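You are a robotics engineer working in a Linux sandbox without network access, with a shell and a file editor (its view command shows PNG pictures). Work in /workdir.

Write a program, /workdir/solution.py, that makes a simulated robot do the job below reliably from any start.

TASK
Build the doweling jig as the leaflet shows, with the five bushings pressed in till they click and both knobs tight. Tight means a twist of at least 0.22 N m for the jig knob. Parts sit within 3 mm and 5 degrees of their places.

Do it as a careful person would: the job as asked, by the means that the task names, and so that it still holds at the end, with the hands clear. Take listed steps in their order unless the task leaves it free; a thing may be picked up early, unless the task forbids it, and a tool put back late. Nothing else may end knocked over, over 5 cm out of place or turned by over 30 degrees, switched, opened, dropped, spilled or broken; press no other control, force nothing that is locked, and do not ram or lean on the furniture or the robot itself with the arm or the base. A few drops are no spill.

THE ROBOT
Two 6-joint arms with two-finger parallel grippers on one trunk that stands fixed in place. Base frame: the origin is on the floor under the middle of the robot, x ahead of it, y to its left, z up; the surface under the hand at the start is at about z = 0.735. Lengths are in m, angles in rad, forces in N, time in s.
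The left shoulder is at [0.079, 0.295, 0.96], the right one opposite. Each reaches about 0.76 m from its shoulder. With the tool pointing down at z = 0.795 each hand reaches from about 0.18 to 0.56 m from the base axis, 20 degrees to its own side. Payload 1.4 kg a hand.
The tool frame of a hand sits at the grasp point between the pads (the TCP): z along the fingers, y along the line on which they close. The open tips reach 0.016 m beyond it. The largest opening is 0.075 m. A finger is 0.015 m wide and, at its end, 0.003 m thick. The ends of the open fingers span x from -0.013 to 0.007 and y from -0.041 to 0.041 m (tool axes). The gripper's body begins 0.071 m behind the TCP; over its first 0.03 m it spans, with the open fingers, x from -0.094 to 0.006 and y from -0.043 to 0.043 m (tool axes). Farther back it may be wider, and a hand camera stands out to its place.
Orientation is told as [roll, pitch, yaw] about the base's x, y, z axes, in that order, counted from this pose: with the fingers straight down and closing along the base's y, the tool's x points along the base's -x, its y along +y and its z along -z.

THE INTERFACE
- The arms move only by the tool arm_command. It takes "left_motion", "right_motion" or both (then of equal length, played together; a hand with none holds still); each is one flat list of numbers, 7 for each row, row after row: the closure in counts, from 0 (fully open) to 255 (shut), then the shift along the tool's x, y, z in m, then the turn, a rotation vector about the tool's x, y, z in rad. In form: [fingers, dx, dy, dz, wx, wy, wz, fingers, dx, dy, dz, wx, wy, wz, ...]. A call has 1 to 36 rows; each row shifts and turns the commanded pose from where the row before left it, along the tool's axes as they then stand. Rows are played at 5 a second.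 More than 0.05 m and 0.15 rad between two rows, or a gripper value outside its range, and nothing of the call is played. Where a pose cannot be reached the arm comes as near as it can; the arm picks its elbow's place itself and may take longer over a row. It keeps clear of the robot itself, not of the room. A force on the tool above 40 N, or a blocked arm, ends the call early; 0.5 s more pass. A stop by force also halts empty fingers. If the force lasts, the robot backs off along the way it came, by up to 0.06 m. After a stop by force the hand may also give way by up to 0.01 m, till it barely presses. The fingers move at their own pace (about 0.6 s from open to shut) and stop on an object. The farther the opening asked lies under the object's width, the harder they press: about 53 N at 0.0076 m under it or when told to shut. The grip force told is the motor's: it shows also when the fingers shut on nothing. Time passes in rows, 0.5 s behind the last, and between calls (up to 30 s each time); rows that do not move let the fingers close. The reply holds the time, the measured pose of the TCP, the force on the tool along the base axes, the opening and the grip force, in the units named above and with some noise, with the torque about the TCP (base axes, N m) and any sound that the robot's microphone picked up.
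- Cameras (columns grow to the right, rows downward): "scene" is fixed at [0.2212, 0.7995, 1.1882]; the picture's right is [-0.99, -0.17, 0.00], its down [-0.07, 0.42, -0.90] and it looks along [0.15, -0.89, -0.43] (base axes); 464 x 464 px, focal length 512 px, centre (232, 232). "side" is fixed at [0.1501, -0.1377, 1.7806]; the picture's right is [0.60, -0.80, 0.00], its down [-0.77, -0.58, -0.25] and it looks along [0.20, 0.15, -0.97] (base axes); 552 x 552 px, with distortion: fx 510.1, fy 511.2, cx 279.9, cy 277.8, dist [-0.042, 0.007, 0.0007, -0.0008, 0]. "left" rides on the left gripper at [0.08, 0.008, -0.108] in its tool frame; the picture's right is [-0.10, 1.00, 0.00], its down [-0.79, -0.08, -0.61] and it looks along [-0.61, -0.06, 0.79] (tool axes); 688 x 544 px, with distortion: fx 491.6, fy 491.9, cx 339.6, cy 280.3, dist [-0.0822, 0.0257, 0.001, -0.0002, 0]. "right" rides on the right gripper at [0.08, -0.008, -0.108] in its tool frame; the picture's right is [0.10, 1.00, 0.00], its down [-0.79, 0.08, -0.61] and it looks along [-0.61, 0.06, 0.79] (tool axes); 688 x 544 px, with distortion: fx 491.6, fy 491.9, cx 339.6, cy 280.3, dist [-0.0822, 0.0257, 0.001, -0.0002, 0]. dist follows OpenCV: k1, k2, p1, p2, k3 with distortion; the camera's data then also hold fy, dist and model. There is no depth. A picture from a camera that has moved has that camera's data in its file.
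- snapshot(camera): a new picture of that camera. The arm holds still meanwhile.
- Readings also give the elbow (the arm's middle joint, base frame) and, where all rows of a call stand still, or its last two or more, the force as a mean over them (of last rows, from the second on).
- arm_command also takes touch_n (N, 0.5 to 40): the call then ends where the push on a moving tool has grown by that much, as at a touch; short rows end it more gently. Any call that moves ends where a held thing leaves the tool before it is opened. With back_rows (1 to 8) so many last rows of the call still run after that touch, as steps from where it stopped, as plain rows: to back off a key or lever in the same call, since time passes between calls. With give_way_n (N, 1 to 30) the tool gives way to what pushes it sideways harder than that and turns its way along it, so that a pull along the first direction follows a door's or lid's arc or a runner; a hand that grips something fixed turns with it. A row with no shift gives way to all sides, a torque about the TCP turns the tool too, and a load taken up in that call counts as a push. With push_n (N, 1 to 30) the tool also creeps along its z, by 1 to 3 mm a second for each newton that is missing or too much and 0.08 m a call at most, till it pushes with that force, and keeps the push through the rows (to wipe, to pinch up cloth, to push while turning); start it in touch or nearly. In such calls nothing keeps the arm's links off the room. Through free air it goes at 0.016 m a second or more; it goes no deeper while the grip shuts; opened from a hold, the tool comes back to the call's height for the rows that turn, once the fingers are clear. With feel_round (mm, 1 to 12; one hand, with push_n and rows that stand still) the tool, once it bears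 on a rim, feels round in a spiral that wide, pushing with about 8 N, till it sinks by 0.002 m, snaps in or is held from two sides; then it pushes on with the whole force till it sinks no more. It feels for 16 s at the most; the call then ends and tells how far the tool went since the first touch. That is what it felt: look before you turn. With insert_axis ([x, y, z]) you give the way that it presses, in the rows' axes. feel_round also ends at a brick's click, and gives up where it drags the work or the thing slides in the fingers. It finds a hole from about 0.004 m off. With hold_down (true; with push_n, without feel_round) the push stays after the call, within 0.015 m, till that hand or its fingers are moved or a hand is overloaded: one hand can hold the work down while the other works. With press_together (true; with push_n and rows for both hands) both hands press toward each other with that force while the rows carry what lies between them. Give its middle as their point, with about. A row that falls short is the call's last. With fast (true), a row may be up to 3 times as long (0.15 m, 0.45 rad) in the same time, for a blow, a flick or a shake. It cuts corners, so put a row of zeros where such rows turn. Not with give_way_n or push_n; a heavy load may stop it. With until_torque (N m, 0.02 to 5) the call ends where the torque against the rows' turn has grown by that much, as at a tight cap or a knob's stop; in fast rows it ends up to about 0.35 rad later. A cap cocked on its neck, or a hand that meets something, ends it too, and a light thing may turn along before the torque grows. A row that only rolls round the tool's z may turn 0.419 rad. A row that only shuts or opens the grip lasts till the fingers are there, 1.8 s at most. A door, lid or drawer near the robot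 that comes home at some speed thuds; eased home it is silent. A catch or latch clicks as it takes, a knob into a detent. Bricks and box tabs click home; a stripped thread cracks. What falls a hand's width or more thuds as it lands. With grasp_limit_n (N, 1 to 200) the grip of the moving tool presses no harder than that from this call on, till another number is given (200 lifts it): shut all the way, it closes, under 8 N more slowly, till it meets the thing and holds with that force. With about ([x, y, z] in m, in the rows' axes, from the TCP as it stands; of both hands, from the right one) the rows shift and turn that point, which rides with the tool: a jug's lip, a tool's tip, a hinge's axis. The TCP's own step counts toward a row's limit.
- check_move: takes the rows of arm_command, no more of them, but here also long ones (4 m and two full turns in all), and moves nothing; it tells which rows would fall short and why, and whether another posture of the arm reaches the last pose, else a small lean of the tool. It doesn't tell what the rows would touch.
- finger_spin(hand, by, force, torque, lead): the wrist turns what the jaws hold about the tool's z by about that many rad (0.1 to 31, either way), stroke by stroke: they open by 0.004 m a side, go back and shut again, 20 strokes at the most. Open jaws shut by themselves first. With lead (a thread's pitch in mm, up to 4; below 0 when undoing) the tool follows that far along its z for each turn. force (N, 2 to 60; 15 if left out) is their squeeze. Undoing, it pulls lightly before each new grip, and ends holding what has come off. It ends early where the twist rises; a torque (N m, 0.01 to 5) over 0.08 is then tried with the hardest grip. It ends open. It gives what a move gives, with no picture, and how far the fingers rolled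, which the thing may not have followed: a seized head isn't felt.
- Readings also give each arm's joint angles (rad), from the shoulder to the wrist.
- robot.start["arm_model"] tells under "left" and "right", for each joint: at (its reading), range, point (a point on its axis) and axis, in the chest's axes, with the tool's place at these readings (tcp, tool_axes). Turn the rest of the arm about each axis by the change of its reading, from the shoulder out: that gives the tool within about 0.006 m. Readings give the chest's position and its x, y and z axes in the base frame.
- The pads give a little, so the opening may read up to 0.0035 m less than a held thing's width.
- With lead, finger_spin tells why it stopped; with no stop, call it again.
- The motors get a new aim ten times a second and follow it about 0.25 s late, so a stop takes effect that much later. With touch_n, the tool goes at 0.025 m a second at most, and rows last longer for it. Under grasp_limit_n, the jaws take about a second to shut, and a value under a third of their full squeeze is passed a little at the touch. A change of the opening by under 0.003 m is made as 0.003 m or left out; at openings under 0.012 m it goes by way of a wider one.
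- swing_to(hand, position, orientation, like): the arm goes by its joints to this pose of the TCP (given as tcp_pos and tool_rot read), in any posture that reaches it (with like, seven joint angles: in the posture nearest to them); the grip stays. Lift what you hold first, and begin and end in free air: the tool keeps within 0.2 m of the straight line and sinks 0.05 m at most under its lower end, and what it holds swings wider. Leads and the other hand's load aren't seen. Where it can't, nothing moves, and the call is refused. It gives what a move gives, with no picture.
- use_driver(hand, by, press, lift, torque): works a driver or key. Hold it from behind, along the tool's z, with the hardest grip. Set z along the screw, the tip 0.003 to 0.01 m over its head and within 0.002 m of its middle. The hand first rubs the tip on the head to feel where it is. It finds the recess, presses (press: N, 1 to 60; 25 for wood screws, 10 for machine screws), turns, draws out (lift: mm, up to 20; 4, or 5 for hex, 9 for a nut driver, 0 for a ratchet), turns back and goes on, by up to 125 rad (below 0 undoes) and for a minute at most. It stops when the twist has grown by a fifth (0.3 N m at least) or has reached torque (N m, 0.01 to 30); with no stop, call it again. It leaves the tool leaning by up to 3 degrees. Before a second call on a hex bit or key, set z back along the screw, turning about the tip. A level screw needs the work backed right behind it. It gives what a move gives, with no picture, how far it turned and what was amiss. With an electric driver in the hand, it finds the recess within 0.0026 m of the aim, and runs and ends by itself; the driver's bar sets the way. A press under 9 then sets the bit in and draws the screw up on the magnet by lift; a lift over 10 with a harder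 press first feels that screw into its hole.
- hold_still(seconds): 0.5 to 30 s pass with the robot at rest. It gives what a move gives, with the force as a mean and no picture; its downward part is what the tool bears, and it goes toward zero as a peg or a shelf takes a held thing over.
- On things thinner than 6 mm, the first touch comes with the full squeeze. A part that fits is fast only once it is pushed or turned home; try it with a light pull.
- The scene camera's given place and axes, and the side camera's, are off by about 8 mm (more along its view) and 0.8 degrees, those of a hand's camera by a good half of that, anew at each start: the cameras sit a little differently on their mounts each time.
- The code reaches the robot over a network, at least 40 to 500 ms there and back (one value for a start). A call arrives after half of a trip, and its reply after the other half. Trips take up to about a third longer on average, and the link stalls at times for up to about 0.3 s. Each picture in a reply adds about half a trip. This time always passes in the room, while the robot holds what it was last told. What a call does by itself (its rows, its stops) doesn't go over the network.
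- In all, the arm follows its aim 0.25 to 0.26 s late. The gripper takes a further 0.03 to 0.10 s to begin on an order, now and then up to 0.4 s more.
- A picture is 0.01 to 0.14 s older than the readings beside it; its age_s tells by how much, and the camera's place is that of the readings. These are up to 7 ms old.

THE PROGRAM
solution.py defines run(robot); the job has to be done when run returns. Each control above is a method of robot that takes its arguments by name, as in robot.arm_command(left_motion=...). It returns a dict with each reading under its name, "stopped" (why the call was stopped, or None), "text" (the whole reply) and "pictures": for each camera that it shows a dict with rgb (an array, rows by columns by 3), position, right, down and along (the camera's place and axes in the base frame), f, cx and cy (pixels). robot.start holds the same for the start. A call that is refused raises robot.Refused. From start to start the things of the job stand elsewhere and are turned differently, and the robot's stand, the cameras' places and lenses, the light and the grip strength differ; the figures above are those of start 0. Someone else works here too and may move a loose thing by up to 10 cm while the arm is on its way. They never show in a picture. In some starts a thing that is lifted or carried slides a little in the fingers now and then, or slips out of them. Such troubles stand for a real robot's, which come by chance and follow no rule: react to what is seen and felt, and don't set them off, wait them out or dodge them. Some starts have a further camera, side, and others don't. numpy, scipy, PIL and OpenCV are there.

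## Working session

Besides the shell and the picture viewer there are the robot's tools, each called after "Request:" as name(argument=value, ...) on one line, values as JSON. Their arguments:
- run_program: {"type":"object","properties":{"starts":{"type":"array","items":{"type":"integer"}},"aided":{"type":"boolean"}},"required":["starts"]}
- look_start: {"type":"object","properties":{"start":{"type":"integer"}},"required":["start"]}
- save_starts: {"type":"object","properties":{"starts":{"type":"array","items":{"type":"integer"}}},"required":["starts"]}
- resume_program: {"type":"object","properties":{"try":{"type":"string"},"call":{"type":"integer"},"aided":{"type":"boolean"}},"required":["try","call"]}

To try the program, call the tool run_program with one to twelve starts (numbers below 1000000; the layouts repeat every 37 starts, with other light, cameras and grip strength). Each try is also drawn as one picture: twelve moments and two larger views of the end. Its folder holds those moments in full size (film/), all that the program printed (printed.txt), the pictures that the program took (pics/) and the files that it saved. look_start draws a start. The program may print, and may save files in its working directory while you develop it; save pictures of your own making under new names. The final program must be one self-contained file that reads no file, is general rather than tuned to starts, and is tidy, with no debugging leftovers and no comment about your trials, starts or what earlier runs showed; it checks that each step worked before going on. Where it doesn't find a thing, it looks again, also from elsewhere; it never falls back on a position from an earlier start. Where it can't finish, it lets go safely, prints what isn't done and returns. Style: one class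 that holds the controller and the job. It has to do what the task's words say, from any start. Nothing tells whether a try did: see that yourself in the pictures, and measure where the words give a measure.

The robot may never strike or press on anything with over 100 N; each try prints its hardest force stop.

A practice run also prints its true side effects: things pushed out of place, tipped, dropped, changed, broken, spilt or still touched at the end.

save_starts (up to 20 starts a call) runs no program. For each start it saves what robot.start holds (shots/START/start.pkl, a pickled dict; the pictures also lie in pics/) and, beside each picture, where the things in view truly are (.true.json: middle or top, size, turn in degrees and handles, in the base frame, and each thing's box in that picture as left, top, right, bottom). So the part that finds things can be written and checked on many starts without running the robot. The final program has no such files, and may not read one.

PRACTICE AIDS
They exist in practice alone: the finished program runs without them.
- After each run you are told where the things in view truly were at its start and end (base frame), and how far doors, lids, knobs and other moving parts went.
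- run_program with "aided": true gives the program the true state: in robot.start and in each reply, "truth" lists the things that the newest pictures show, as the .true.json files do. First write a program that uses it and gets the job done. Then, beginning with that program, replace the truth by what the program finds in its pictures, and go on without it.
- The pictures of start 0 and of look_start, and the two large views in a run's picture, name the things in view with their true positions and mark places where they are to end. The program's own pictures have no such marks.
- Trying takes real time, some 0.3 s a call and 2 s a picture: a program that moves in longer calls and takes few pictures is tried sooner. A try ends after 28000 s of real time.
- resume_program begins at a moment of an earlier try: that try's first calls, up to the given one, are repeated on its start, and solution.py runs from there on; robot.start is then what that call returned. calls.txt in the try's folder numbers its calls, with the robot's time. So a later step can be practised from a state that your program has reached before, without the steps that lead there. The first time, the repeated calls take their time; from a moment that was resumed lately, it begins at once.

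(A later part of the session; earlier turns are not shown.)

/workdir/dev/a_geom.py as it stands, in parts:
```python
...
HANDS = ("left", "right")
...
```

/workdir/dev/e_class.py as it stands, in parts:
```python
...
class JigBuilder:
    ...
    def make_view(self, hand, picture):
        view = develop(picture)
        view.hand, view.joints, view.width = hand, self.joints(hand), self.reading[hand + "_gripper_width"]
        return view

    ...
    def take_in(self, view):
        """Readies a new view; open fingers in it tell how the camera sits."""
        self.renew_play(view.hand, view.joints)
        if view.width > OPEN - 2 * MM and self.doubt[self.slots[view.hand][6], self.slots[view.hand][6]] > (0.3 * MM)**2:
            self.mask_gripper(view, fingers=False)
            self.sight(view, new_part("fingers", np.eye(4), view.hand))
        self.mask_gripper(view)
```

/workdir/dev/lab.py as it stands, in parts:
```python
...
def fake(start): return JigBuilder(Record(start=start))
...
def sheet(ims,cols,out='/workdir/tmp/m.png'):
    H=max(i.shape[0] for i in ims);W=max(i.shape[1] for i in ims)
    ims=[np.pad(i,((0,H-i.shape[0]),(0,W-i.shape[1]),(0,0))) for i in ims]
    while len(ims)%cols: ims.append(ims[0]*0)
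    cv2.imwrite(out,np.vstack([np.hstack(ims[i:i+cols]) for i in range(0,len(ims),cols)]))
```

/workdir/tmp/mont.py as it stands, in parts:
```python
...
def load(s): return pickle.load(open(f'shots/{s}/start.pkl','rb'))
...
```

Request:
run_program(starts=[0,1,3,8,13,17,20,27,29,30,35,36])

```text
start 0: the program ran to its end; ended at 25 s after 18 calls; force stops 0; side effects: none; picture: runs/007_start0/film.png
truly, at the start (base frame, m): jig bed middle [0.433, -0.066, 0.79], turned -85.0 degrees; jig fence middle [0.272, -0.187, 0.751], turned -141.0 degrees; jig stop middle [0.36, -0.303, 0.749], turned 163.0 degrees; guide bar middle [0.277, 0.147, 0.745], turned -96.0 degrees; turned spacer middle [0.378, 0.235, 0.755], turned 60.0 degrees; thick jig washer middle [0.486, -0.253, 0.739], turned -164.0 degrees; turned spacer middle [0.368, 0.322, 0.755], turned -2.0 degrees; thick jig washer middle [0.463, -0.354, 0.739], turned -36.0 degrees; small drill bushing middle [0.525, 0.294, 0.743], turned 178.0 degrees; medium drill bushing middle [0.361, 0.172, 0.744], turned -35.0 degrees; large drill bushing middle [0.542, 0.021, 0.748], turned -114.0 degrees; medium drill bushing middle [0.379, 0.11, 0.744], turned 168.0 degrees; small drill bushing middle [0.583, -0.056, 0.743], turned -147.0 degrees; jig knob middle [0.263, -0.044, 0.748], turned 93.0 degrees; jig knob middle [0.559, -0.115, 0.748], turned 19.0 degrees; bushing holder middle [0.542, 0.218, 0.748], turned -74.0 degrees
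truly, at the end (base frame, m): jig bed middle [0.433, -0.066, 0.79], turned -85.0 degrees; jig fence middle [0.272, -0.187, 0.751], turned -141.0 degrees; jig stop middle [0.36, -0.303, 0.749], turned 163.0 degrees; guide bar middle [0.277, 0.147, 0.745], turned -96.0 degrees; turned spacer middle [0.378, 0.235, 0.755], turned 60.0 degrees; thick jig washer middle [0.486, -0.253, 0.739], turned -164.0 degrees; turned spacer middle [0.368, 0.322, 0.755], turned -2.0 degrees; thick jig washer middle [0.463, -0.354, 0.739], turned -36.0 degrees; small drill bushing middle [0.525, 0.294, 0.743], turned 178.0 degrees; medium drill bushing middle [0.361, 0.172, 0.744], turned -35.0 degrees; large drill bushing middle [0.542, 0.021, 0.748], turned -114.0 degrees; medium drill bushing middle [0.379, 0.11, 0.744], turned 168.0 degrees; small drill bushing middle [0.583, -0.056, 0.743], turned -147.0 degrees; jig knob middle [0.263, -0.044, 0.748], turned 93.0 degrees; jig knob middle [0.559, -0.115, 0.748], turned 19.0 degrees; bushing holder middle [0.542, 0.218, 0.748], turned -74.0 degrees
23.9

start 1: the program ran to its end; ended at 23 s after 18 calls; force stops 0; side effects: none; picture: runs/007_start1/film.png
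truly, at the start (base frame, m): jig bed middle [0.449, -0.211, 0.79], turned -86.0 degrees; jig fence middle [0.584, -0.071, 0.751], turned -87.0 degrees; jig stop middle [0.339, -0.299, 0.749], turned 1.0 degrees; guide bar middle [0.341, -0.114, 0.745], turned 88.0 degrees; turned spacer middle [0.568, 0.077, 0.755], turned 174.0 degrees; thick jig washer middle [0.482, -0.427, 0.739], turned 37.0 degrees; turned spacer middle [0.339, 0.183, 0.755], turned -156.0 degrees; thick jig washer middle [0.569, -0.321, 0.739], turned -129.0 degrees; small drill bushing middle [0.403, 0.072, 0.743], turned -125.0 degrees; medium drill bushing middle [0.688, 0.091, 0.744], turned -34.0 degrees; large drill bushing middle [0.313, 0.102, 0.748], turned 144.0 degrees; medium drill bushing middle [0.236, -0.223, 0.744], turned -141.0 degrees; small drill bushing middle [0.275, -0.161, 0.743], turned 175.0 degrees; jig knob middle [0.351, -0.434, 0.748], turned 19.0 degrees; jig knob middle [0.572, -0.414, 0.748], turned -178.0 degrees; raised panel middle [0.366, 0.36, 0.746], turned -93.0 degrees
truly, at the end (base frame, m): jig bed middle [0.449, -0.211, 0.79], turned -86.0 degrees; jig fence middle [0.584, -0.071, 0.751], turned -87.0 degrees; jig stop middle [0.339, -0.299, 0.749], turned 1.0 degrees; guide bar middle [0.341, -0.114, 0.745], turned 88.0 degrees; turned spacer middle [0.568, 0.077, 0.755], turned 174.0 degrees; thick jig washer middle [0.482, -0.427, 0.739], turned 37.0 degrees; turned spacer middle [0.339, 0.183, 0.755], turned -156.0 degrees; thick jig washer middle [0.569, -0.321, 0.739], turned -129.0 degrees; small drill bushing middle [0.403, 0.072, 0.743], turned -125.0 degrees; medium drill bushing middle [0.688, 0.091, 0.744], turned -34.0 degrees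; large drill bushing middle [0.313, 0.102, 0.748], turned 144.0 degrees; medium drill bushing middle [0.236, -0.223, 0.744], turned -141.0 degrees; small drill bushing middle [0.275, -0.161, 0.743], turned 175.0 degrees; jig knob middle [0.351, -0.434, 0.748], turned 19.0 degrees; jig knob middle [0.572, -0.414, 0.748], turned -178.0 degrees; bushing holder middle [0.478, 0.093, 0.748], turned -97.0 degrees
22.6

start 3: the program ran to its end; ended at 22 s after 18 calls; force stops 0; side effects: none; picture: runs/007_start3/film.png
truly, at the start (base frame, m): jig bed middle [0.582, -0.09, 0.79], turned -97.0 degrees; jig fence middle [0.683, -0.102, 0.751], turned -96.0 degrees; jig stop middle [0.69, -0.32, 0.749], turned -162.0 degrees; guide bar middle [0.424, -0.109, 0.745], turned 69.0 degrees; turned spacer middle [0.521, 0.197, 0.755], turned 164.0 degrees; thick jig washer middle [0.443, -0.294, 0.739], turned -137.0 degrees; turned spacer middle [0.488, 0.276, 0.755], turned 32.0 degrees; thick jig washer middle [0.365, -0.305, 0.739], turned 50.0 degrees; small drill bushing middle [0.478, 0.136, 0.743], turned -145.0 degrees; medium drill bushing middle [0.5, 0.084, 0.744], turned -94.0 degrees; large drill bushing middle [0.725, 0.097, 0.748], turned -112.0 degrees; medium drill bushing middle [0.718, -0.223, 0.744], turned -29.0 degrees; small drill bushing middle [0.582, 0.203, 0.743], turned 95.0 degrees; jig knob middle [0.554, -0.291, 0.748], turned 177.0 degrees; jig knob middle [0.494, -0.392, 0.748], turned 39.0 degrees; raised panel middle [0.516, 0.41, 0.746], turned -93.0 degrees
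truly, at the end (base frame, m): jig bed middle [0.582, -0.09, 0.79], turned -97.0 degrees; jig fence middle [0.683, -0.102, 0.751], turned -96.0 degrees; jig stop middle [0.69, -0.32, 0.749], turned -162.0 degrees; guide bar middle [0.424, -0.109, 0.745], turned 69.0 degrees; turned spacer middle [0.521, 0.197, 0.755], turned 164.0 degrees; thick jig washer middle [0.443, -0.294, 0.739], turned -137.0 degrees; turned spacer middle [0.488, 0.276, 0.755], turned 32.0 degrees; thick jig washer middle [0.365, -0.305, 0.739], turned 50.0 degrees; small drill bushing middle [0.478, 0.136, 0.743], turned -145.0 degrees; medium drill bushing middle [0.5, 0.084, 0.744], turned -94.0 degrees; large drill bushing middle [0.725, 0.097, 0.748], turned -112.0 degrees; medium drill bushing middle [0.718, -0.223, 0.744], turned -29.0 degrees; small drill bushing middle [0.582, 0.203, 0.743], turned 95.0 degrees; jig knob middle [0.554, -0.291, 0.748], turned 177.0 degrees; jig knob middle [0.494, -0.392, 0.748], turned 39.0 degrees; bushing holder middle [0.639, 0.149, 0.748], turned -88.0 degrees
21.5

start 8: the program ran to its end; ended at 20 s after 18 calls; force stops 0; side effects: none; picture: runs/007_start8/film.png
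truly, at the start (base frame, m): jig bed middle [0.482, -0.14, 0.79], turned -97.0 degrees; jig fence middle [0.603, -0.084, 0.751], turned -108.0 degrees; jig stop middle [0.664, -0.379, 0.749], turned 21.0 degrees; guide bar middle [0.356, -0.115, 0.745], turned -94.0 degrees; turned spacer middle [0.569, 0.199, 0.755], turned -18.0 degrees; thick jig washer middle [0.397, -0.475, 0.739], turned 116.0 degrees; turned spacer middle [0.373, 0.136, 0.755], turned -82.0 degrees; thick jig washer middle [0.556, -0.376, 0.739], turned -124.0 degrees; small drill bushing middle [0.421, 0.215, 0.743], turned 142.0 degrees; medium drill bushing middle [0.634, 0.18, 0.744], turned 15.0 degrees; large drill bushing middle [0.412, 0.058, 0.748], turned -180.0 degrees; medium drill bushing middle [0.439, 0.142, 0.744], turned 129.0 degrees; small drill bushing middle [0.293, -0.071, 0.743], turned -24.0 degrees; jig knob middle [0.416, -0.348, 0.748], turned -63.0 degrees; jig knob middle [0.324, -0.301, 0.748], turned 169.0 degrees; bushing holder middle [0.528, 0.093, 0.748], turned -97.0 degrees
truly, at the end (base frame, m): jig bed middle [0.482, -0.14, 0.79], turned -97.0 degrees; jig fence middle [0.603, -0.084, 0.751], turned -108.0 degrees; jig stop middle [0.664, -0.379, 0.749], turned 21.0 degrees; guide bar middle [0.356, -0.115, 0.745], turned -94.0 degrees; turned spacer middle [0.569, 0.199, 0.755], turned -18.0 degrees; thick jig washer middle [0.397, -0.475, 0.739], turned 116.0 degrees; turned spacer middle [0.373, 0.136, 0.755], turned -82.0 degrees; thick jig washer middle [0.556, -0.376, 0.739], turned -124.0 degrees; small drill bushing middle [0.421, 0.215, 0.743], turned 142.0 degrees; medium drill bushing middle [0.634, 0.18, 0.744], turned 15.0 degrees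; large drill bushing middle [0.412, 0.058, 0.748], turned -180.0 degrees; medium drill bushing middle [0.439, 0.142, 0.744], turned 129.0 degrees; small drill bushing middle [0.293, -0.071, 0.743], turned -24.0 degrees; jig knob middle [0.416, -0.348, 0.748], turned -63.0 degrees; jig knob middle [0.324, -0.301, 0.748], turned 169.0 degrees; bushing holder middle [0.528, 0.093, 0.748], turned -97.0 degrees
19.9

start 13: the program ran to its end; ended at 29 s after 18 calls; force stops 0; side effects: none; picture: runs/007_start13/film.png
truly, at the start (base frame, m): jig bed middle [0.482, -0.14, 0.79], turned -97.0 degrees; jig fence middle [0.619, -0.212, 0.751], turned -95.0 degrees; jig stop middle [0.367, -0.379, 0.749], turned 46.0 degrees; guide bar middle [0.362, -0.127, 0.745], turned -98.0 degrees; turned spacer middle [0.3, 0.059, 0.755], turned 12.0 degrees; thick jig washer middle [0.293, -0.066, 0.739], turned 126.0 degrees; turned spacer middle [0.598, -0.052, 0.755], turned -2.0 degrees; thick jig washer middle [0.58, -0.391, 0.739], turned 1.0 degrees; small drill bushing middle [0.512, 0.086, 0.743], turned -36.0 degrees; medium drill bushing middle [0.351, 0.037, 0.744], turned -132.0 degrees; large drill bushing middle [0.406, 0.09, 0.748], turned -111.0 degrees; medium drill bushing middle [0.427, 0.212, 0.744], turned 166.0 degrees; small drill bushing middle [0.348, 0.111, 0.743], turned 149.0 degrees; jig knob middle [0.562, -0.448, 0.748], turned -94.0 degrees; jig knob middle [0.284, -0.149, 0.748], turned 80.0 degrees; bushing holder middle [0.567, 0.092, 0.748], turned -85.0 degrees
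truly, at the end (base frame, m): jig bed middle [0.482, -0.14, 0.79], turned -97.0 degrees; jig fence middle [0.619, -0.212, 0.751], turned -95.0 degrees; jig stop middle [0.367, -0.379, 0.749], turned 46.0 degrees; guide bar middle [0.362, -0.127, 0.745], turned -98.0 degrees; turned spacer middle [0.3, 0.059, 0.755], turned 12.0 degrees; thick jig washer middle [0.293, -0.066, 0.739], turned 126.0 degrees; turned spacer middle [0.598, -0.052, 0.755], turned -2.0 degrees; thick jig washer middle [0.58, -0.391, 0.739], turned 1.0 degrees; small drill bushing middle [0.512, 0.086, 0.743], turned -36.0 degrees; medium drill bushing middle [0.351, 0.037, 0.744], turned -132.0 degrees; large drill bushing middle [0.406, 0.09, 0.748], turned -111.0 degrees; medium drill bushing middle [0.427, 0.212, 0.744], turned 166.0 degrees; small drill bushing middle [0.348, 0.111, 0.743], turned 149.0 degrees; jig knob middle [0.562, -0.448, 0.748], turned -94.0 degrees; jig knob middle [0.284, -0.149, 0.748], turned 80.0 degrees; bushing holder middle [0.567, 0.092, 0.748], turned -85.0 degrees
27.6

start 17: the program ran to its end; ended at 19 s after 18 calls; force stops 0; side effects: none; picture: runs/007_start17/film.png
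truly, at the start (base frame, m): jig bed middle [0.475, -0.201, 0.79], turned 94.0 degrees; jig fence middle [0.619, -0.198, 0.751], turned -82.0 degrees; jig stop middle [0.288, -0.268, 0.749], turned 97.0 degrees; guide bar middle [0.362, -0.177, 0.745], turned -98.0 degrees; turned spacer middle [0.614, -0.021, 0.755], turned -178.0 degrees; thick jig washer middle [0.403, -0.545, 0.739], turned 109.0 degrees; turned spacer middle [0.334, 0.094, 0.755], turned 152.0 degrees; thick jig washer middle [0.404, -0.489, 0.739], turned 29.0 degrees; small drill bushing middle [0.421, 0.148, 0.743], turned -170.0 degrees; medium drill bushing middle [0.421, 0.027, 0.744], turned 92.0 degrees; large drill bushing middle [0.582, 0.146, 0.748], turned 105.0 degrees; medium drill bushing middle [0.349, 0.006, 0.744], turned -100.0 degrees; small drill bushing middle [0.282, -0.109, 0.743], turned -1.0 degrees; jig knob middle [0.504, -0.402, 0.748], turned -41.0 degrees; jig knob middle [0.588, -0.424, 0.748], turned 90.0 degrees; raised panel middle [0.416, 0.31, 0.746], turned -93.0 degrees
truly, at the end (base frame, m): jig bed middle [0.475, -0.201, 0.79], turned 94.0 degrees; jig fence middle [0.619, -0.198, 0.751], turned -82.0 degrees; jig stop middle [0.288, -0.268, 0.749], turned 97.0 degrees; guide bar middle [0.362, -0.177, 0.745], turned -98.0 degrees; turned spacer middle [0.614, -0.021, 0.755], turned -178.0 degrees; thick jig washer middle [0.403, -0.545, 0.739], turned 109.0 degrees; turned spacer middle [0.334, 0.094, 0.755], turned 152.0 degrees; thick jig washer middle [0.404, -0.489, 0.739], turned 29.0 degrees; small drill bushing middle [0.421, 0.148, 0.743], turned -170.0 degrees; medium drill bushing middle [0.421, 0.027, 0.744], turned 92.0 degrees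; large drill bushing middle [0.582, 0.146, 0.748], turned 105.0 degrees; medium drill bushing middle [0.349, 0.006, 0.744], turned -100.0 degrees; small drill bushing middle [0.282, -0.109, 0.743], turned -1.0 degrees; jig knob middle [0.504, -0.402, 0.748], turned -41.0 degrees; jig knob middle [0.588, -0.424, 0.748], turned 90.0 degrees; bushing holder middle [0.528, 0.043, 0.748], turned -97.0 degrees
19.0

start 20: the program ran to its end; ended at 19 s after 18 calls; force stops 0; side effects: none; picture: runs/007_start20/film.png
truly, at the start (base frame, m): jig bed middle [0.482, -0.04, 0.79], turned -97.0 degrees; jig fence middle [0.582, -0.092, 0.751], turned -92.0 degrees; jig stop middle [0.612, -0.233, 0.749], turned -19.0 degrees; guide bar middle [0.326, -0.008, 0.745], turned 87.0 degrees; turned spacer middle [0.642, 0.257, 0.755], turned -46.0 degrees; thick jig washer middle [0.335, -0.329, 0.739], turned -157.0 degrees; turned spacer middle [0.625, 0.16, 0.755], turned 150.0 degrees; thick jig washer middle [0.532, -0.254, 0.739], turned -64.0 degrees; small drill bushing middle [0.55, 0.293, 0.743], turned -86.0 degrees; medium drill bushing middle [0.454, 0.305, 0.744], turned -32.0 degrees; large drill bushing middle [0.38, 0.247, 0.748], turned -16.0 degrees; medium drill bushing middle [0.62, 0.062, 0.744], turned -87.0 degrees; small drill bushing middle [0.392, 0.158, 0.743], turned -123.0 degrees; jig knob middle [0.4, -0.244, 0.748], turned -85.0 degrees; jig knob middle [0.467, -0.254, 0.748], turned -92.0 degrees; bushing holder middle [0.528, 0.193, 0.748], turned -97.0 degrees
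truly, at the end (base frame, m): jig bed middle [0.482, -0.04, 0.79], turned -97.0 degrees; jig fence middle [0.582, -0.092, 0.751], turned -92.0 degrees; jig stop middle [0.612, -0.233, 0.749], turned -19.0 degrees; guide bar middle [0.326, -0.008, 0.745], turned 87.0 degrees; turned spacer middle [0.642, 0.257, 0.755], turned -46.0 degrees; thick jig washer middle [0.335, -0.329, 0.739], turned -157.0 degrees; turned spacer middle [0.625, 0.16, 0.755], turned 150.0 degrees; thick jig washer middle [0.532, -0.254, 0.739], turned -64.0 degrees; small drill bushing middle [0.55, 0.293, 0.743], turned -86.0 degrees; medium drill bushing middle [0.454, 0.305, 0.744], turned -32.0 degrees; large drill bushing middle [0.38, 0.247, 0.748], turned -16.0 degrees; medium drill bushing middle [0.62, 0.062, 0.744], turned -87.0 degrees; small drill bushing middle [0.392, 0.158, 0.743], turned -123.0 degrees; jig knob middle [0.4, -0.244, 0.748], turned -85.0 degrees; jig knob middle [0.467, -0.254, 0.748], turned -92.0 degrees; bushing holder middle [0.528, 0.193, 0.748], turned -97.0 degrees
19.1

start 27: the program ran to its end; ended at 24 s after 18 calls; force stops 0; side effects: none; picture: runs/007_start27/film.png
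truly, at the start (base frame, m): jig bed middle [0.531, -0.24, 0.79], turned -97.0 degrees; jig fence middle [0.649, -0.222, 0.751], turned -105.0 degrees; jig stop middle [0.67, -0.354, 0.749], turned -77.0 degrees; guide bar middle [0.402, -0.221, 0.745], turned -91.0 degrees; turned spacer middle [0.339, -0.305, 0.755], turned -45.0 degrees; thick jig washer middle [0.583, -0.503, 0.739], turned -166.0 degrees; turned spacer middle [0.676, -0.099, 0.755], turned 53.0 degrees; thick jig washer middle [0.528, -0.507, 0.739], turned 6.0 degrees; small drill bushing middle [0.516, 0.019, 0.743], turned -36.0 degrees; medium drill bushing middle [0.667, -0.033, 0.744], turned -56.0 degrees; large drill bushing middle [0.385, -0.025, 0.748], turned -151.0 degrees; medium drill bushing middle [0.503, 0.105, 0.744], turned 1.0 degrees; small drill bushing middle [0.438, 0.097, 0.743], turned 176.0 degrees; jig knob middle [0.394, -0.467, 0.748], turned 177.0 degrees; jig knob middle [0.466, -0.596, 0.748], turned -132.0 degrees; knob stile middle [0.465, 0.477, 0.756], turned 83.0 degrees
truly, at the end (base frame, m): jig bed middle [0.531, -0.24, 0.79], turned -97.0 degrees; jig fence middle [0.649, -0.222, 0.751], turned -105.0 degrees; jig stop middle [0.67, -0.354, 0.749], turned -77.0 degrees; guide bar middle [0.402, -0.221, 0.745], turned -91.0 degrees; turned spacer middle [0.339, -0.305, 0.755], turned -45.0 degrees; thick jig washer middle [0.583, -0.503, 0.739], turned -166.0 degrees; turned spacer middle [0.676, -0.099, 0.755], turned 53.0 degrees; thick jig washer middle [0.528, -0.507, 0.739], turned 6.0 degrees; small drill bushing middle [0.516, 0.019, 0.743], turned -36.0 degrees; medium drill bushing middle [0.667, -0.033, 0.744], turned -56.0 degrees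; large drill bushing middle [0.385, -0.025, 0.748], turned -151.0 degrees; medium drill bushing middle [0.503, 0.105, 0.744], turned 1.0 degrees; small drill bushing middle [0.438, 0.097, 0.743], turned 176.0 degrees; jig knob middle [0.394, -0.467, 0.748], turned 177.0 degrees; jig knob middle [0.466, -0.596, 0.748], turned -132.0 degrees; raised panel middle [0.466, 0.26, 0.746], turned -93.0 degrees
22.8

start 29: the program ran to its end; ended at 25 s after 18 calls; force stops 0; side effects: none; picture: runs/007_start29/film.png
truly, at the start (base frame, m): jig bed middle [0.382, -0.14, 0.79], turned -97.0 degrees; jig fence middle [0.496, -0.183, 0.751], turned 79.0 degrees; jig stop middle [0.229, -0.369, 0.749], turned 51.0 degrees; guide bar middle [0.262, -0.127, 0.745], turned -98.0 degrees; turned spacer middle [0.518, 0.043, 0.755], turned 126.0 degrees; thick jig washer middle [0.419, -0.458, 0.739], turned 137.0 degrees; turned spacer middle [0.554, 0.188, 0.755], turned -108.0 degrees; thick jig washer middle [0.186, -0.139, 0.739], turned 137.0 degrees; small drill bushing middle [0.351, 0.117, 0.743], turned 152.0 degrees; medium drill bushing middle [0.528, -0.043, 0.744], turned 171.0 degrees; large drill bushing middle [0.331, 0.212, 0.748], turned -28.0 degrees; medium drill bushing middle [0.305, 0.041, 0.744], turned -153.0 degrees; small drill bushing middle [0.266, 0.138, 0.743], turned 132.0 degrees; jig knob middle [0.37, -0.365, 0.748], turned 179.0 degrees; jig knob middle [0.458, -0.362, 0.748], turned 155.0 degrees; bushing holder middle [0.428, 0.093, 0.748], turned -97.0 degrees
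truly, at the end (base frame, m): jig bed middle [0.382, -0.14, 0.79], turned -97.0 degrees; jig fence middle [0.496, -0.183, 0.751], turned 79.0 degrees; jig stop middle [0.229, -0.369, 0.749], turned 51.0 degrees; guide bar middle [0.262, -0.127, 0.745], turned -98.0 degrees; turned spacer middle [0.518, 0.043, 0.755], turned 126.0 degrees; thick jig washer middle [0.419, -0.458, 0.739], turned 137.0 degrees; turned spacer middle [0.554, 0.188, 0.755], turned -108.0 degrees; thick jig washer middle [0.186, -0.139, 0.739], turned 137.0 degrees; small drill bushing middle [0.351, 0.117, 0.743], turned 152.0 degrees; medium drill bushing middle [0.528, -0.043, 0.744], turned 171.0 degrees; large drill bushing middle [0.331, 0.212, 0.748], turned -28.0 degrees; medium drill bushing middle [0.305, 0.041, 0.744], turned -153.0 degrees; small drill bushing middle [0.266, 0.138, 0.743], turned 132.0 degrees; jig knob middle [0.37, -0.365, 0.748], turned 179.0 degrees; jig knob middle [0.458, -0.362, 0.748], turned 155.0 degrees; bushing holder middle [0.428, 0.093, 0.748], turned -97.0 degrees
23.6

start 30: the program ran to its end; ended at 22 s after 18 calls; force stops 0; side effects: none; picture: runs/007_start30/film.png
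truly, at the start (base frame, m): jig bed middle [0.481, -0.24, 0.79], turned -97.0 degrees; jig fence middle [0.603, -0.203, 0.751], turned -92.0 degrees; jig stop middle [0.445, -0.526, 0.749], turned -107.0 degrees; guide bar middle [0.362, -0.227, 0.745], turned -98.0 degrees; turned spacer middle [0.286, -0.18, 0.755], turned -61.0 degrees; thick jig washer middle [0.285, -0.304, 0.739], turned -169.0 degrees; turned spacer middle [0.362, 0.109, 0.755], turned -32.0 degrees; thick jig washer middle [0.447, -0.447, 0.739], turned 109.0 degrees; small drill bushing middle [0.297, -0.255, 0.743], turned 49.0 degrees; medium drill bushing middle [0.414, -0.026, 0.744], turned -28.0 degrees; large drill bushing middle [0.643, -0.009, 0.748], turned 56.0 degrees; medium drill bushing middle [0.393, 0.041, 0.744], turned -138.0 degrees; small drill bushing middle [0.423, 0.095, 0.743], turned 16.0 degrees; jig knob middle [0.327, -0.412, 0.748], turned -171.0 degrees; jig knob middle [0.352, -0.525, 0.748], turned -177.0 degrees; knob stile middle [0.415, 0.477, 0.756], turned 83.0 degrees
truly, at the end (base frame, m): jig bed middle [0.481, -0.24, 0.79], turned -97.0 degrees; jig fence middle [0.603, -0.203, 0.751], turned -92.0 degrees; jig stop middle [0.445, -0.526, 0.749], turned -107.0 degrees; guide bar middle [0.362, -0.227, 0.745], turned -98.0 degrees; turned spacer middle [0.286, -0.18, 0.755], turned -61.0 degrees; thick jig washer middle [0.285, -0.304, 0.739], turned -169.0 degrees; turned spacer middle [0.362, 0.109, 0.755], turned -32.0 degrees; thick jig washer middle [0.447, -0.447, 0.739], turned 109.0 degrees; small drill bushing middle [0.297, -0.255, 0.743], turned 49.0 degrees; medium drill bushing middle [0.414, -0.026, 0.744], turned -28.0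 degrees; large drill bushing middle [0.643, -0.009, 0.748], turned 56.0 degrees; medium drill bushing middle [0.393, 0.041, 0.744], turned -138.0 degrees; small drill bushing middle [0.423, 0.095, 0.743], turned 16.0 degrees; jig knob middle [0.327, -0.412, 0.748], turned -171.0 degrees; jig knob middle [0.352, -0.525, 0.748], turned -177.0 degrees; raised panel middle [0.416, 0.26, 0.746], turned -93.0 degrees
21.6

start 35: the program ran to its end; ended at 21 s after 18 calls; force stops 0; side effects: none; picture: runs/007_start35/film.png
truly, at the start (base frame, m): jig bed middle [0.432, -0.14, 0.79], turned -97.0 degrees; jig fence middle [0.58, -0.333, 0.751], turned 84.0 degrees; jig stop middle [0.239, -0.333, 0.749], turned -124.0 degrees; guide bar middle [0.289, -0.115, 0.745], turned -96.0 degrees; turned spacer middle [0.6, 0.148, 0.755], turned -65.0 degrees; thick jig washer middle [0.5, -0.415, 0.739], turned -157.0 degrees; turned spacer middle [0.302, 0.153, 0.755], turned 93.0 degrees; thick jig washer middle [0.553, -0.196, 0.739], turned 103.0 degrees; small drill bushing middle [0.298, 0.204, 0.743], turned -130.0 degrees; medium drill bushing middle [0.575, 0.029, 0.744], turned -173.0 degrees; large drill bushing middle [0.307, 0.06, 0.748], turned -101.0 degrees; medium drill bushing middle [0.4, 0.136, 0.744], turned 29.0 degrees; small drill bushing middle [0.581, -0.192, 0.743], turned -149.0 degrees; jig knob middle [0.32, -0.361, 0.748], turned -61.0 degrees; jig knob middle [0.351, -0.43, 0.748], turned 133.0 degrees; bushing holder middle [0.478, 0.093, 0.748], turned -97.0 degrees
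truly, at the end (base frame, m): jig bed middle [0.432, -0.14, 0.79], turned -97.0 degrees; jig fence middle [0.58, -0.333, 0.751], turned 84.0 degrees; jig stop middle [0.239, -0.333, 0.749], turned -124.0 degrees; guide bar middle [0.289, -0.115, 0.745], turned -96.0 degrees; turned spacer middle [0.6, 0.148, 0.755], turned -65.0 degrees; thick jig washer middle [0.5, -0.415, 0.739], turned -157.0 degrees; turned spacer middle [0.302, 0.153, 0.755], turned 93.0 degrees; thick jig washer middle [0.553, -0.196, 0.739], turned 103.0 degrees; small drill bushing middle [0.298, 0.204, 0.743], turned -130.0 degrees; medium drill bushing middle [0.575, 0.029, 0.744], turned -173.0 degrees; large drill bushing middle [0.307, 0.06, 0.748], turned -101.0 degrees; medium drill bushing middle [0.4, 0.136, 0.744], turned 29.0 degrees; small drill bushing middle [0.581, -0.192, 0.743], turned -149.0 degrees; jig knob middle [0.32, -0.361, 0.748], turned -61.0 degrees; jig knob middle [0.351, -0.43, 0.748], turned 133.0 degrees; bushing holder middle [0.478, 0.093, 0.748], turned -97.0 degrees
20.3

start 36: the program ran to its end; ended at 20 s after 18 calls; force stops 0; side effects: none; picture: runs/007_start36/film.png
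truly, at the start (base frame, m): jig bed middle [0.452, -0.194, 0.79], turned 76.0 degrees; jig fence middle [0.528, -0.454, 0.751], turned -36.0 degrees; jig stop middle [0.424, -0.424, 0.749], turned 177.0 degrees; guide bar middle [0.312, -0.177, 0.745], turned -98.0 degrees; turned spacer middle [0.387, 0.067, 0.755], turned 152.0 degrees; thick jig washer middle [0.31, -0.488, 0.739], turned -152.0 degrees; turned spacer middle [0.286, 0.02, 0.755], turned 165.0 degrees; thick jig washer middle [0.576, -0.341, 0.739], turned -1.0 degrees; small drill bushing middle [0.385, 0.151, 0.743], turned -108.0 degrees; medium drill bushing middle [0.586, -0.001, 0.744], turned 42.0 degrees; large drill bushing middle [0.522, 0.14, 0.748], turned -106.0 degrees; medium drill bushing middle [0.618, 0.102, 0.744], turned 99.0 degrees; small drill bushing middle [0.32, 0.077, 0.743], turned -54.0 degrees; jig knob middle [0.235, -0.402, 0.748], turned 49.0 degrees; jig knob middle [0.317, -0.39, 0.748], turned 106.0 degrees; bushing holder middle [0.478, 0.043, 0.748], turned -97.0 degrees
truly, at the end (base frame, m): jig bed middle [0.452, -0.194, 0.79], turned 76.0 degrees; jig fence middle [0.528, -0.454, 0.751], turned -36.0 degrees; jig stop middle [0.424, -0.424, 0.749], turned 177.0 degrees; guide bar middle [0.312, -0.177, 0.745], turned -98.0 degrees; turned spacer middle [0.387, 0.067, 0.755], turned 152.0 degrees; thick jig washer middle [0.31, -0.488, 0.739], turned -152.0 degrees; turned spacer middle [0.286, 0.02, 0.755], turned 165.0 degrees; thick jig washer middle [0.576, -0.341, 0.739], turned -1.0 degrees; small drill bushing middle [0.385, 0.151, 0.743], turned -108.0 degrees; medium drill bushing middle [0.586, -0.001, 0.744], turned 42.0 degrees;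 large drill bushing middle [0.522, 0.14, 0.748], turned -106.0 degrees; medium drill bushing middle [0.618, 0.102, 0.744], turned 99.0 degrees; small drill bushing middle [0.32, 0.077, 0.743], turned -54.0 degrees; jig knob middle [0.235, -0.402, 0.748], turned 49.0 degrees; jig knob middle [0.317, -0.39, 0.748], turned 106.0 degrees; bushing holder middle [0.478, 0.043, 0.748], turned -97.0 degrees
19.3
```

```bash
ls -la --time-style=full-iso /workdir/runs | tail -14
```

```text
drwxr-xr-x  4 agent agent 4096 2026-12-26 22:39:14.756808311 +0000 005_start6
drwxr-xr-x  4 agent agent 4096 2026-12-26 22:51:50.344774378 +0000 006_start3
drwxr-xr-x  4 agent agent 4096 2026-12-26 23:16:58.616706643 +0000 007_start0
drwxr-xr-x  4 agent agent 4096 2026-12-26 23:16:54.928706809 +0000 007_start1
drwxr-xr-x  4 agent agent 4096 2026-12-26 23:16:26.492708086 +0000 007_start13
drwxr-xr-x  4 agent agent 4096 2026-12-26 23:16:22.240708277 +0000 007_start17
drwxr-xr-x  4 agent agent 4096 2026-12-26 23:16:50.844706992 +0000 007_start20
drwxr-xr-x  4 agent agent 4096 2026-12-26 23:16:57.512706693 +0000 007_start27
drwxr-xr-x  4 agent agent 4096 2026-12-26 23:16:26.480708086 +0000 007_start29
drwxr-xr-x  4 agent agent 4096 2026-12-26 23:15:51.900709639 +0000 007_start3
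drwxr-xr-x  4 agent agent 4096 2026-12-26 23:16:25.912708112 +0000 007_start30
drwxr-xr-x  4 agent agent 4096 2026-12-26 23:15:51.504709657 +0000 007_start35
drwxr-xr-x  4 agent agent 4096 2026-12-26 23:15:50.940709682 +0000 007_start36
drwxr-xr-x  4 agent agent 4096 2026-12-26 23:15:49.460709749 +0000 007_start8
```

```bash
cd /workdir; cat >> dev/lab.py <<'E'
def load_log(run):
    out=[]; f=open(f'/workdir/runs/{run}/log.pkl','rb')
    while True:
        try: out.append(pickle.load(f))
        except EOFError: return out
def with_rgb(run,n,o):
    o=dict(o); o['pictures']={k:dict(p,rgb=cv2.imread(f'/workdir/runs/{run}/pics/{n:03d}_{k}.png')[...,::-1].copy()) for k,p in o['pictures'].items() if k in HANDS}; return o
def survey_views(run,count=12):
    L=load_log(run); J=fake(with_rgb(run,0,L[0][3])); V=[]
    for n,name,kw,o in L[1:]:
        if name=='snapshot':
            h=kw['camera']; V.append(J.make_view(h,with_rgb(run,n,o)['pictures'][h]))
            if len(V)==count: break
        elif 'left_tcp_pos' in o: J.reading=o
    return J,V
E
cat > tmp/t6.py <<'E'
exec(open('/workdir/dev/lab.py').read())
J,V=survey_views('007_start29'); ims=[]
for v in V:
    J.take_in(v); im=v.rgb[...,::-1].copy(); im[cv2.Canny(v.free*255,50,100)>0]=(0,0,255); ims.append(cv2.resize(im[::-1,::-1],None,fx=0.7,fy=0.7,interpolation=cv2.INTER_AREA))
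sheet(ims,4)
E
python3 tmp/t6.py
```

```text
[ WARN:0@0.477] global loadsave.cpp:275 findDecoder imread_('/workdir/runs/007_start29/pics/005_left.png'): can't open/read file: check file path/integrity
Traceback (most recent call last):
  File "/workdir/tmp/t6.py", line 2, in <module>
    J,V=survey_views('007_start29'); ims=[]
        ~~~~~~~~~~~~^^^^^^^^^^^^^^^
  File "<string>", line 36, in survey_views
  File "<string>", line 31, in with_rgb
TypeError: 'NoneType' object is not subscriptable
```

View /workdir/tmp/m.png

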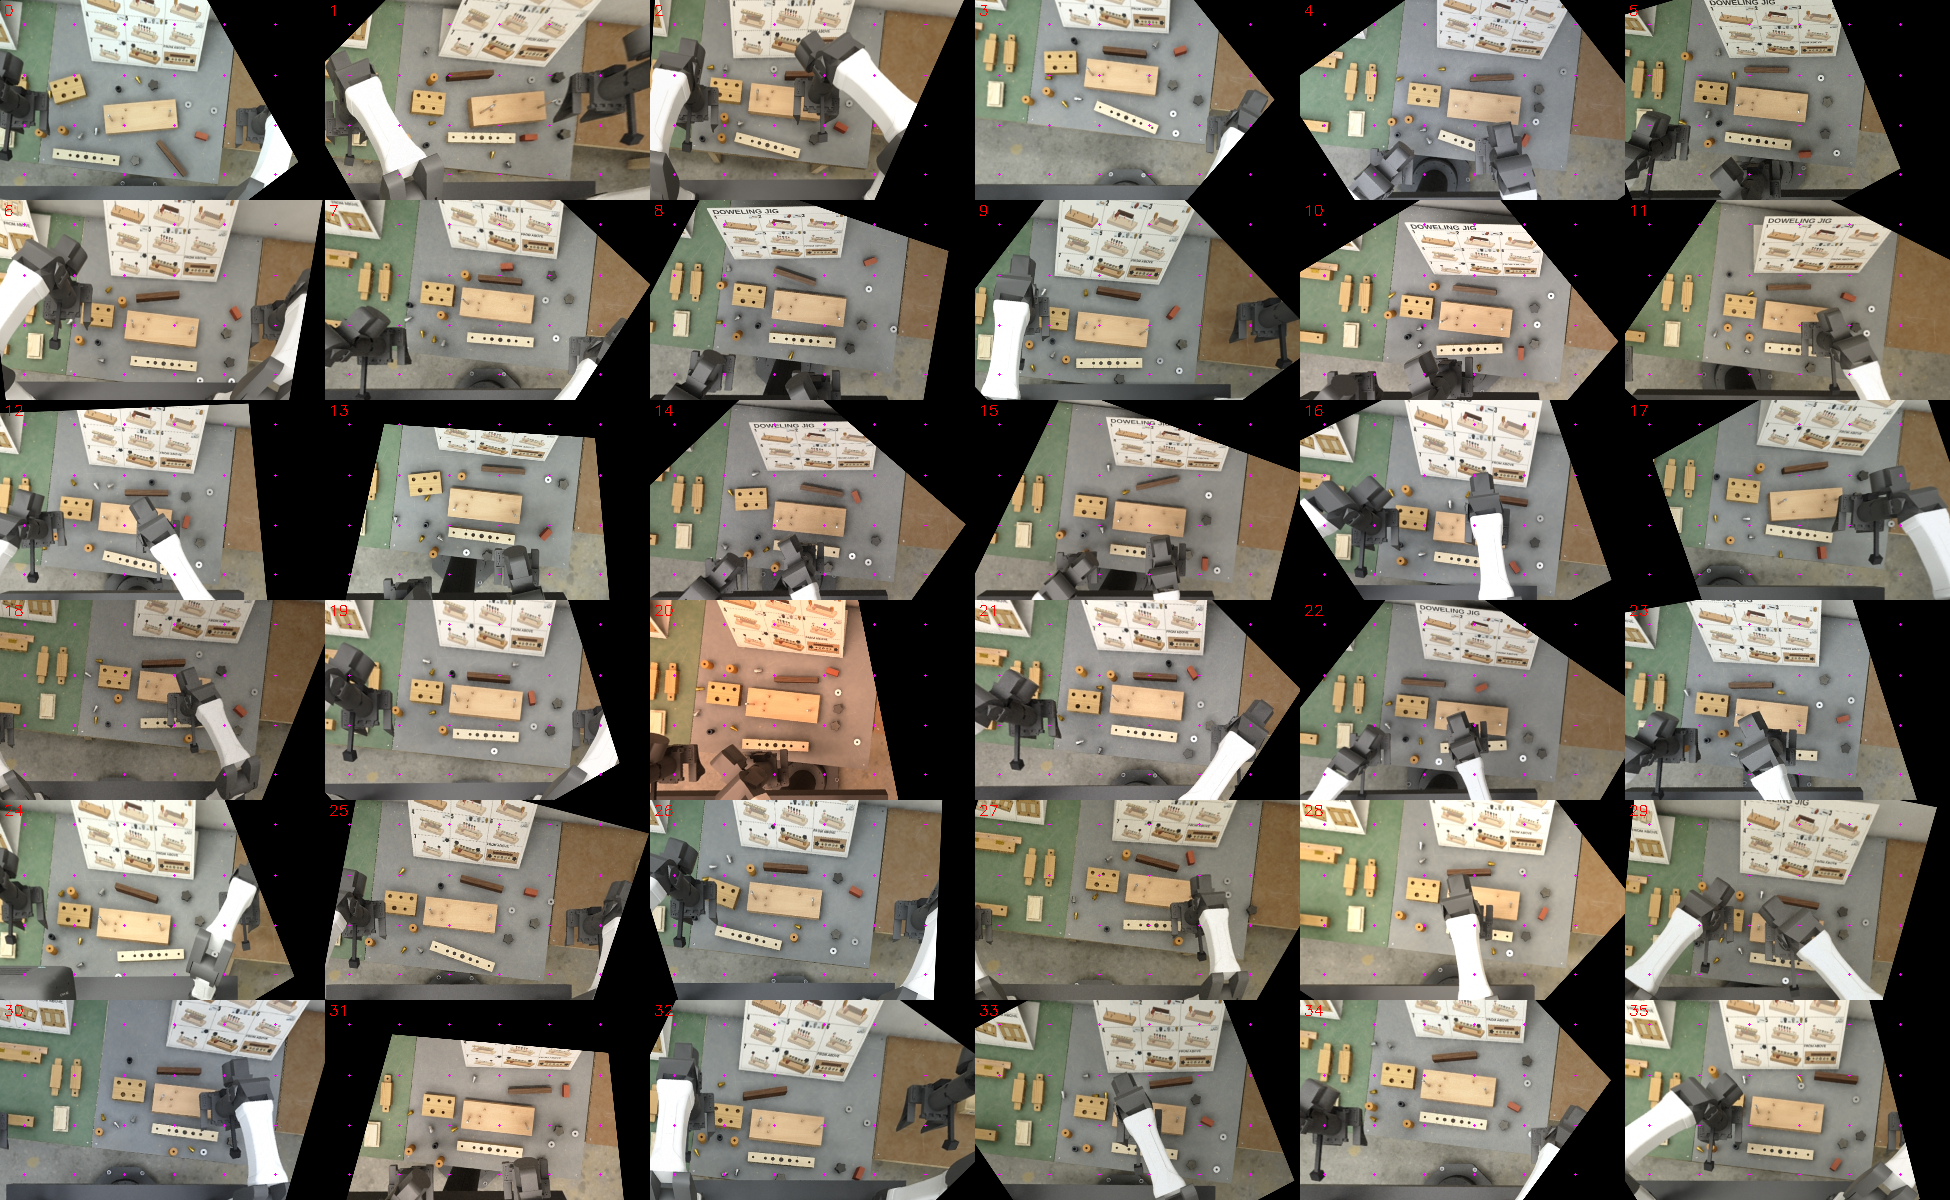

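```bash
cd /workdir; ls runs/007_start29 runs/007_start29/pics | tr '\n' ' '; cat runs/007_start29/calls.txt | tr '\n' ';'; for d in runs/007*; do ls $d/pics | wc -l; done | tr '\n' ' '
```

```text
runs/007_start29: calls.txt film film.png log.pkl pics printed.txt solution.py  runs/007_start29/pics: 000_left.json 000_left.png 000_right.json 000_right.png 000_scene.json 000_scene.png 000_side.json 000_side.png 002_left.json 002_left.png 003_right.json 003_right.png 006_left.json 006_left.png 007_right.json 007_right.png 010_left.json 010_left.png 011_right.json 011_right.png 013_left.json 013_left.png 014_right.json 014_right.png 017_left.json 017_left.png 018_right.json 018_right.png 020_left.json 020_left.png 021_right.json 021_right.png 1 3.1 s arm_command;2 3.4 s snapshot;3 3.8 s snapshot;4 5.9 s arm_command;5 6.2 s snapshot;6 6.7 s snapshot;7 12.4 s arm_command;8 12.7 s snapshot;9 13.1 s snapshot;10 15.0 s arm_command;11 15.3 s snapshot;12 15.7 s snapshot;13 19.1 s arm_command;14 19.4 s snapshot;15 19.9 s snapshot;16 23.6 s arm_command;17 23.9 s snapshot;18 24.3 s snapshot;32 32 32 32 32 32 32 32 32 32 32 32 
```

```bash
cd /workdir; python3 - <<'E'
s=open('dev/lab.py').read()
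s=s[:s.index('def load_log')]+'''def load_log(run):
    out=[]; f=open(f'/workdir/runs/{run}/log.pkl','rb')
    files=sorted([g for g in glob.glob(f'/workdir/runs/{run}/pics/*.png') if g.endswith(('left.png','right.png'))],key=lambda g:(int(os.path.basename(g).split('_')[0]),g))
    while True:
        try: out.append(pickle.load(f))
        except EOFError: break
    shots=[e for e in out if e[1]=='snapshot' and e[2]['camera'] in HANDS]
    for e,g in zip(shots[::-1],files[::-1]): e[3]['pictures'][e[2]['camera']]['file']=g
    for h,g in zip(HANDS,files):
        if h in out[0][3]['pictures']: out[0][3]['pictures'][h]['file']=g
    return out
def with_rgb(o):
    o=dict(o); o['pictures']={k:dict(p,rgb=cv2.imread(p['file'])[...,::-1].copy()) for k,p in o['pictures'].items() if 'file' in p}; return o
def survey_views(run,count=12):
    L=load_log(run); J=fake(with_rgb(L[0][3])); V=[]
    for n,name,kw,o in L[1:]:
        if name=='snapshot':
            h=kw['camera']; V.append(J.make_view(h,with_rgb(o)['pictures'][h]))
            if len(V)==count: break
        elif 'left_tcp_pos' in o: J.reading=o
    return J,V
'''
open('dev/lab.py','w').write(s)
E
python3 tmp/t6.py && echo ok
```

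```text
ok
```

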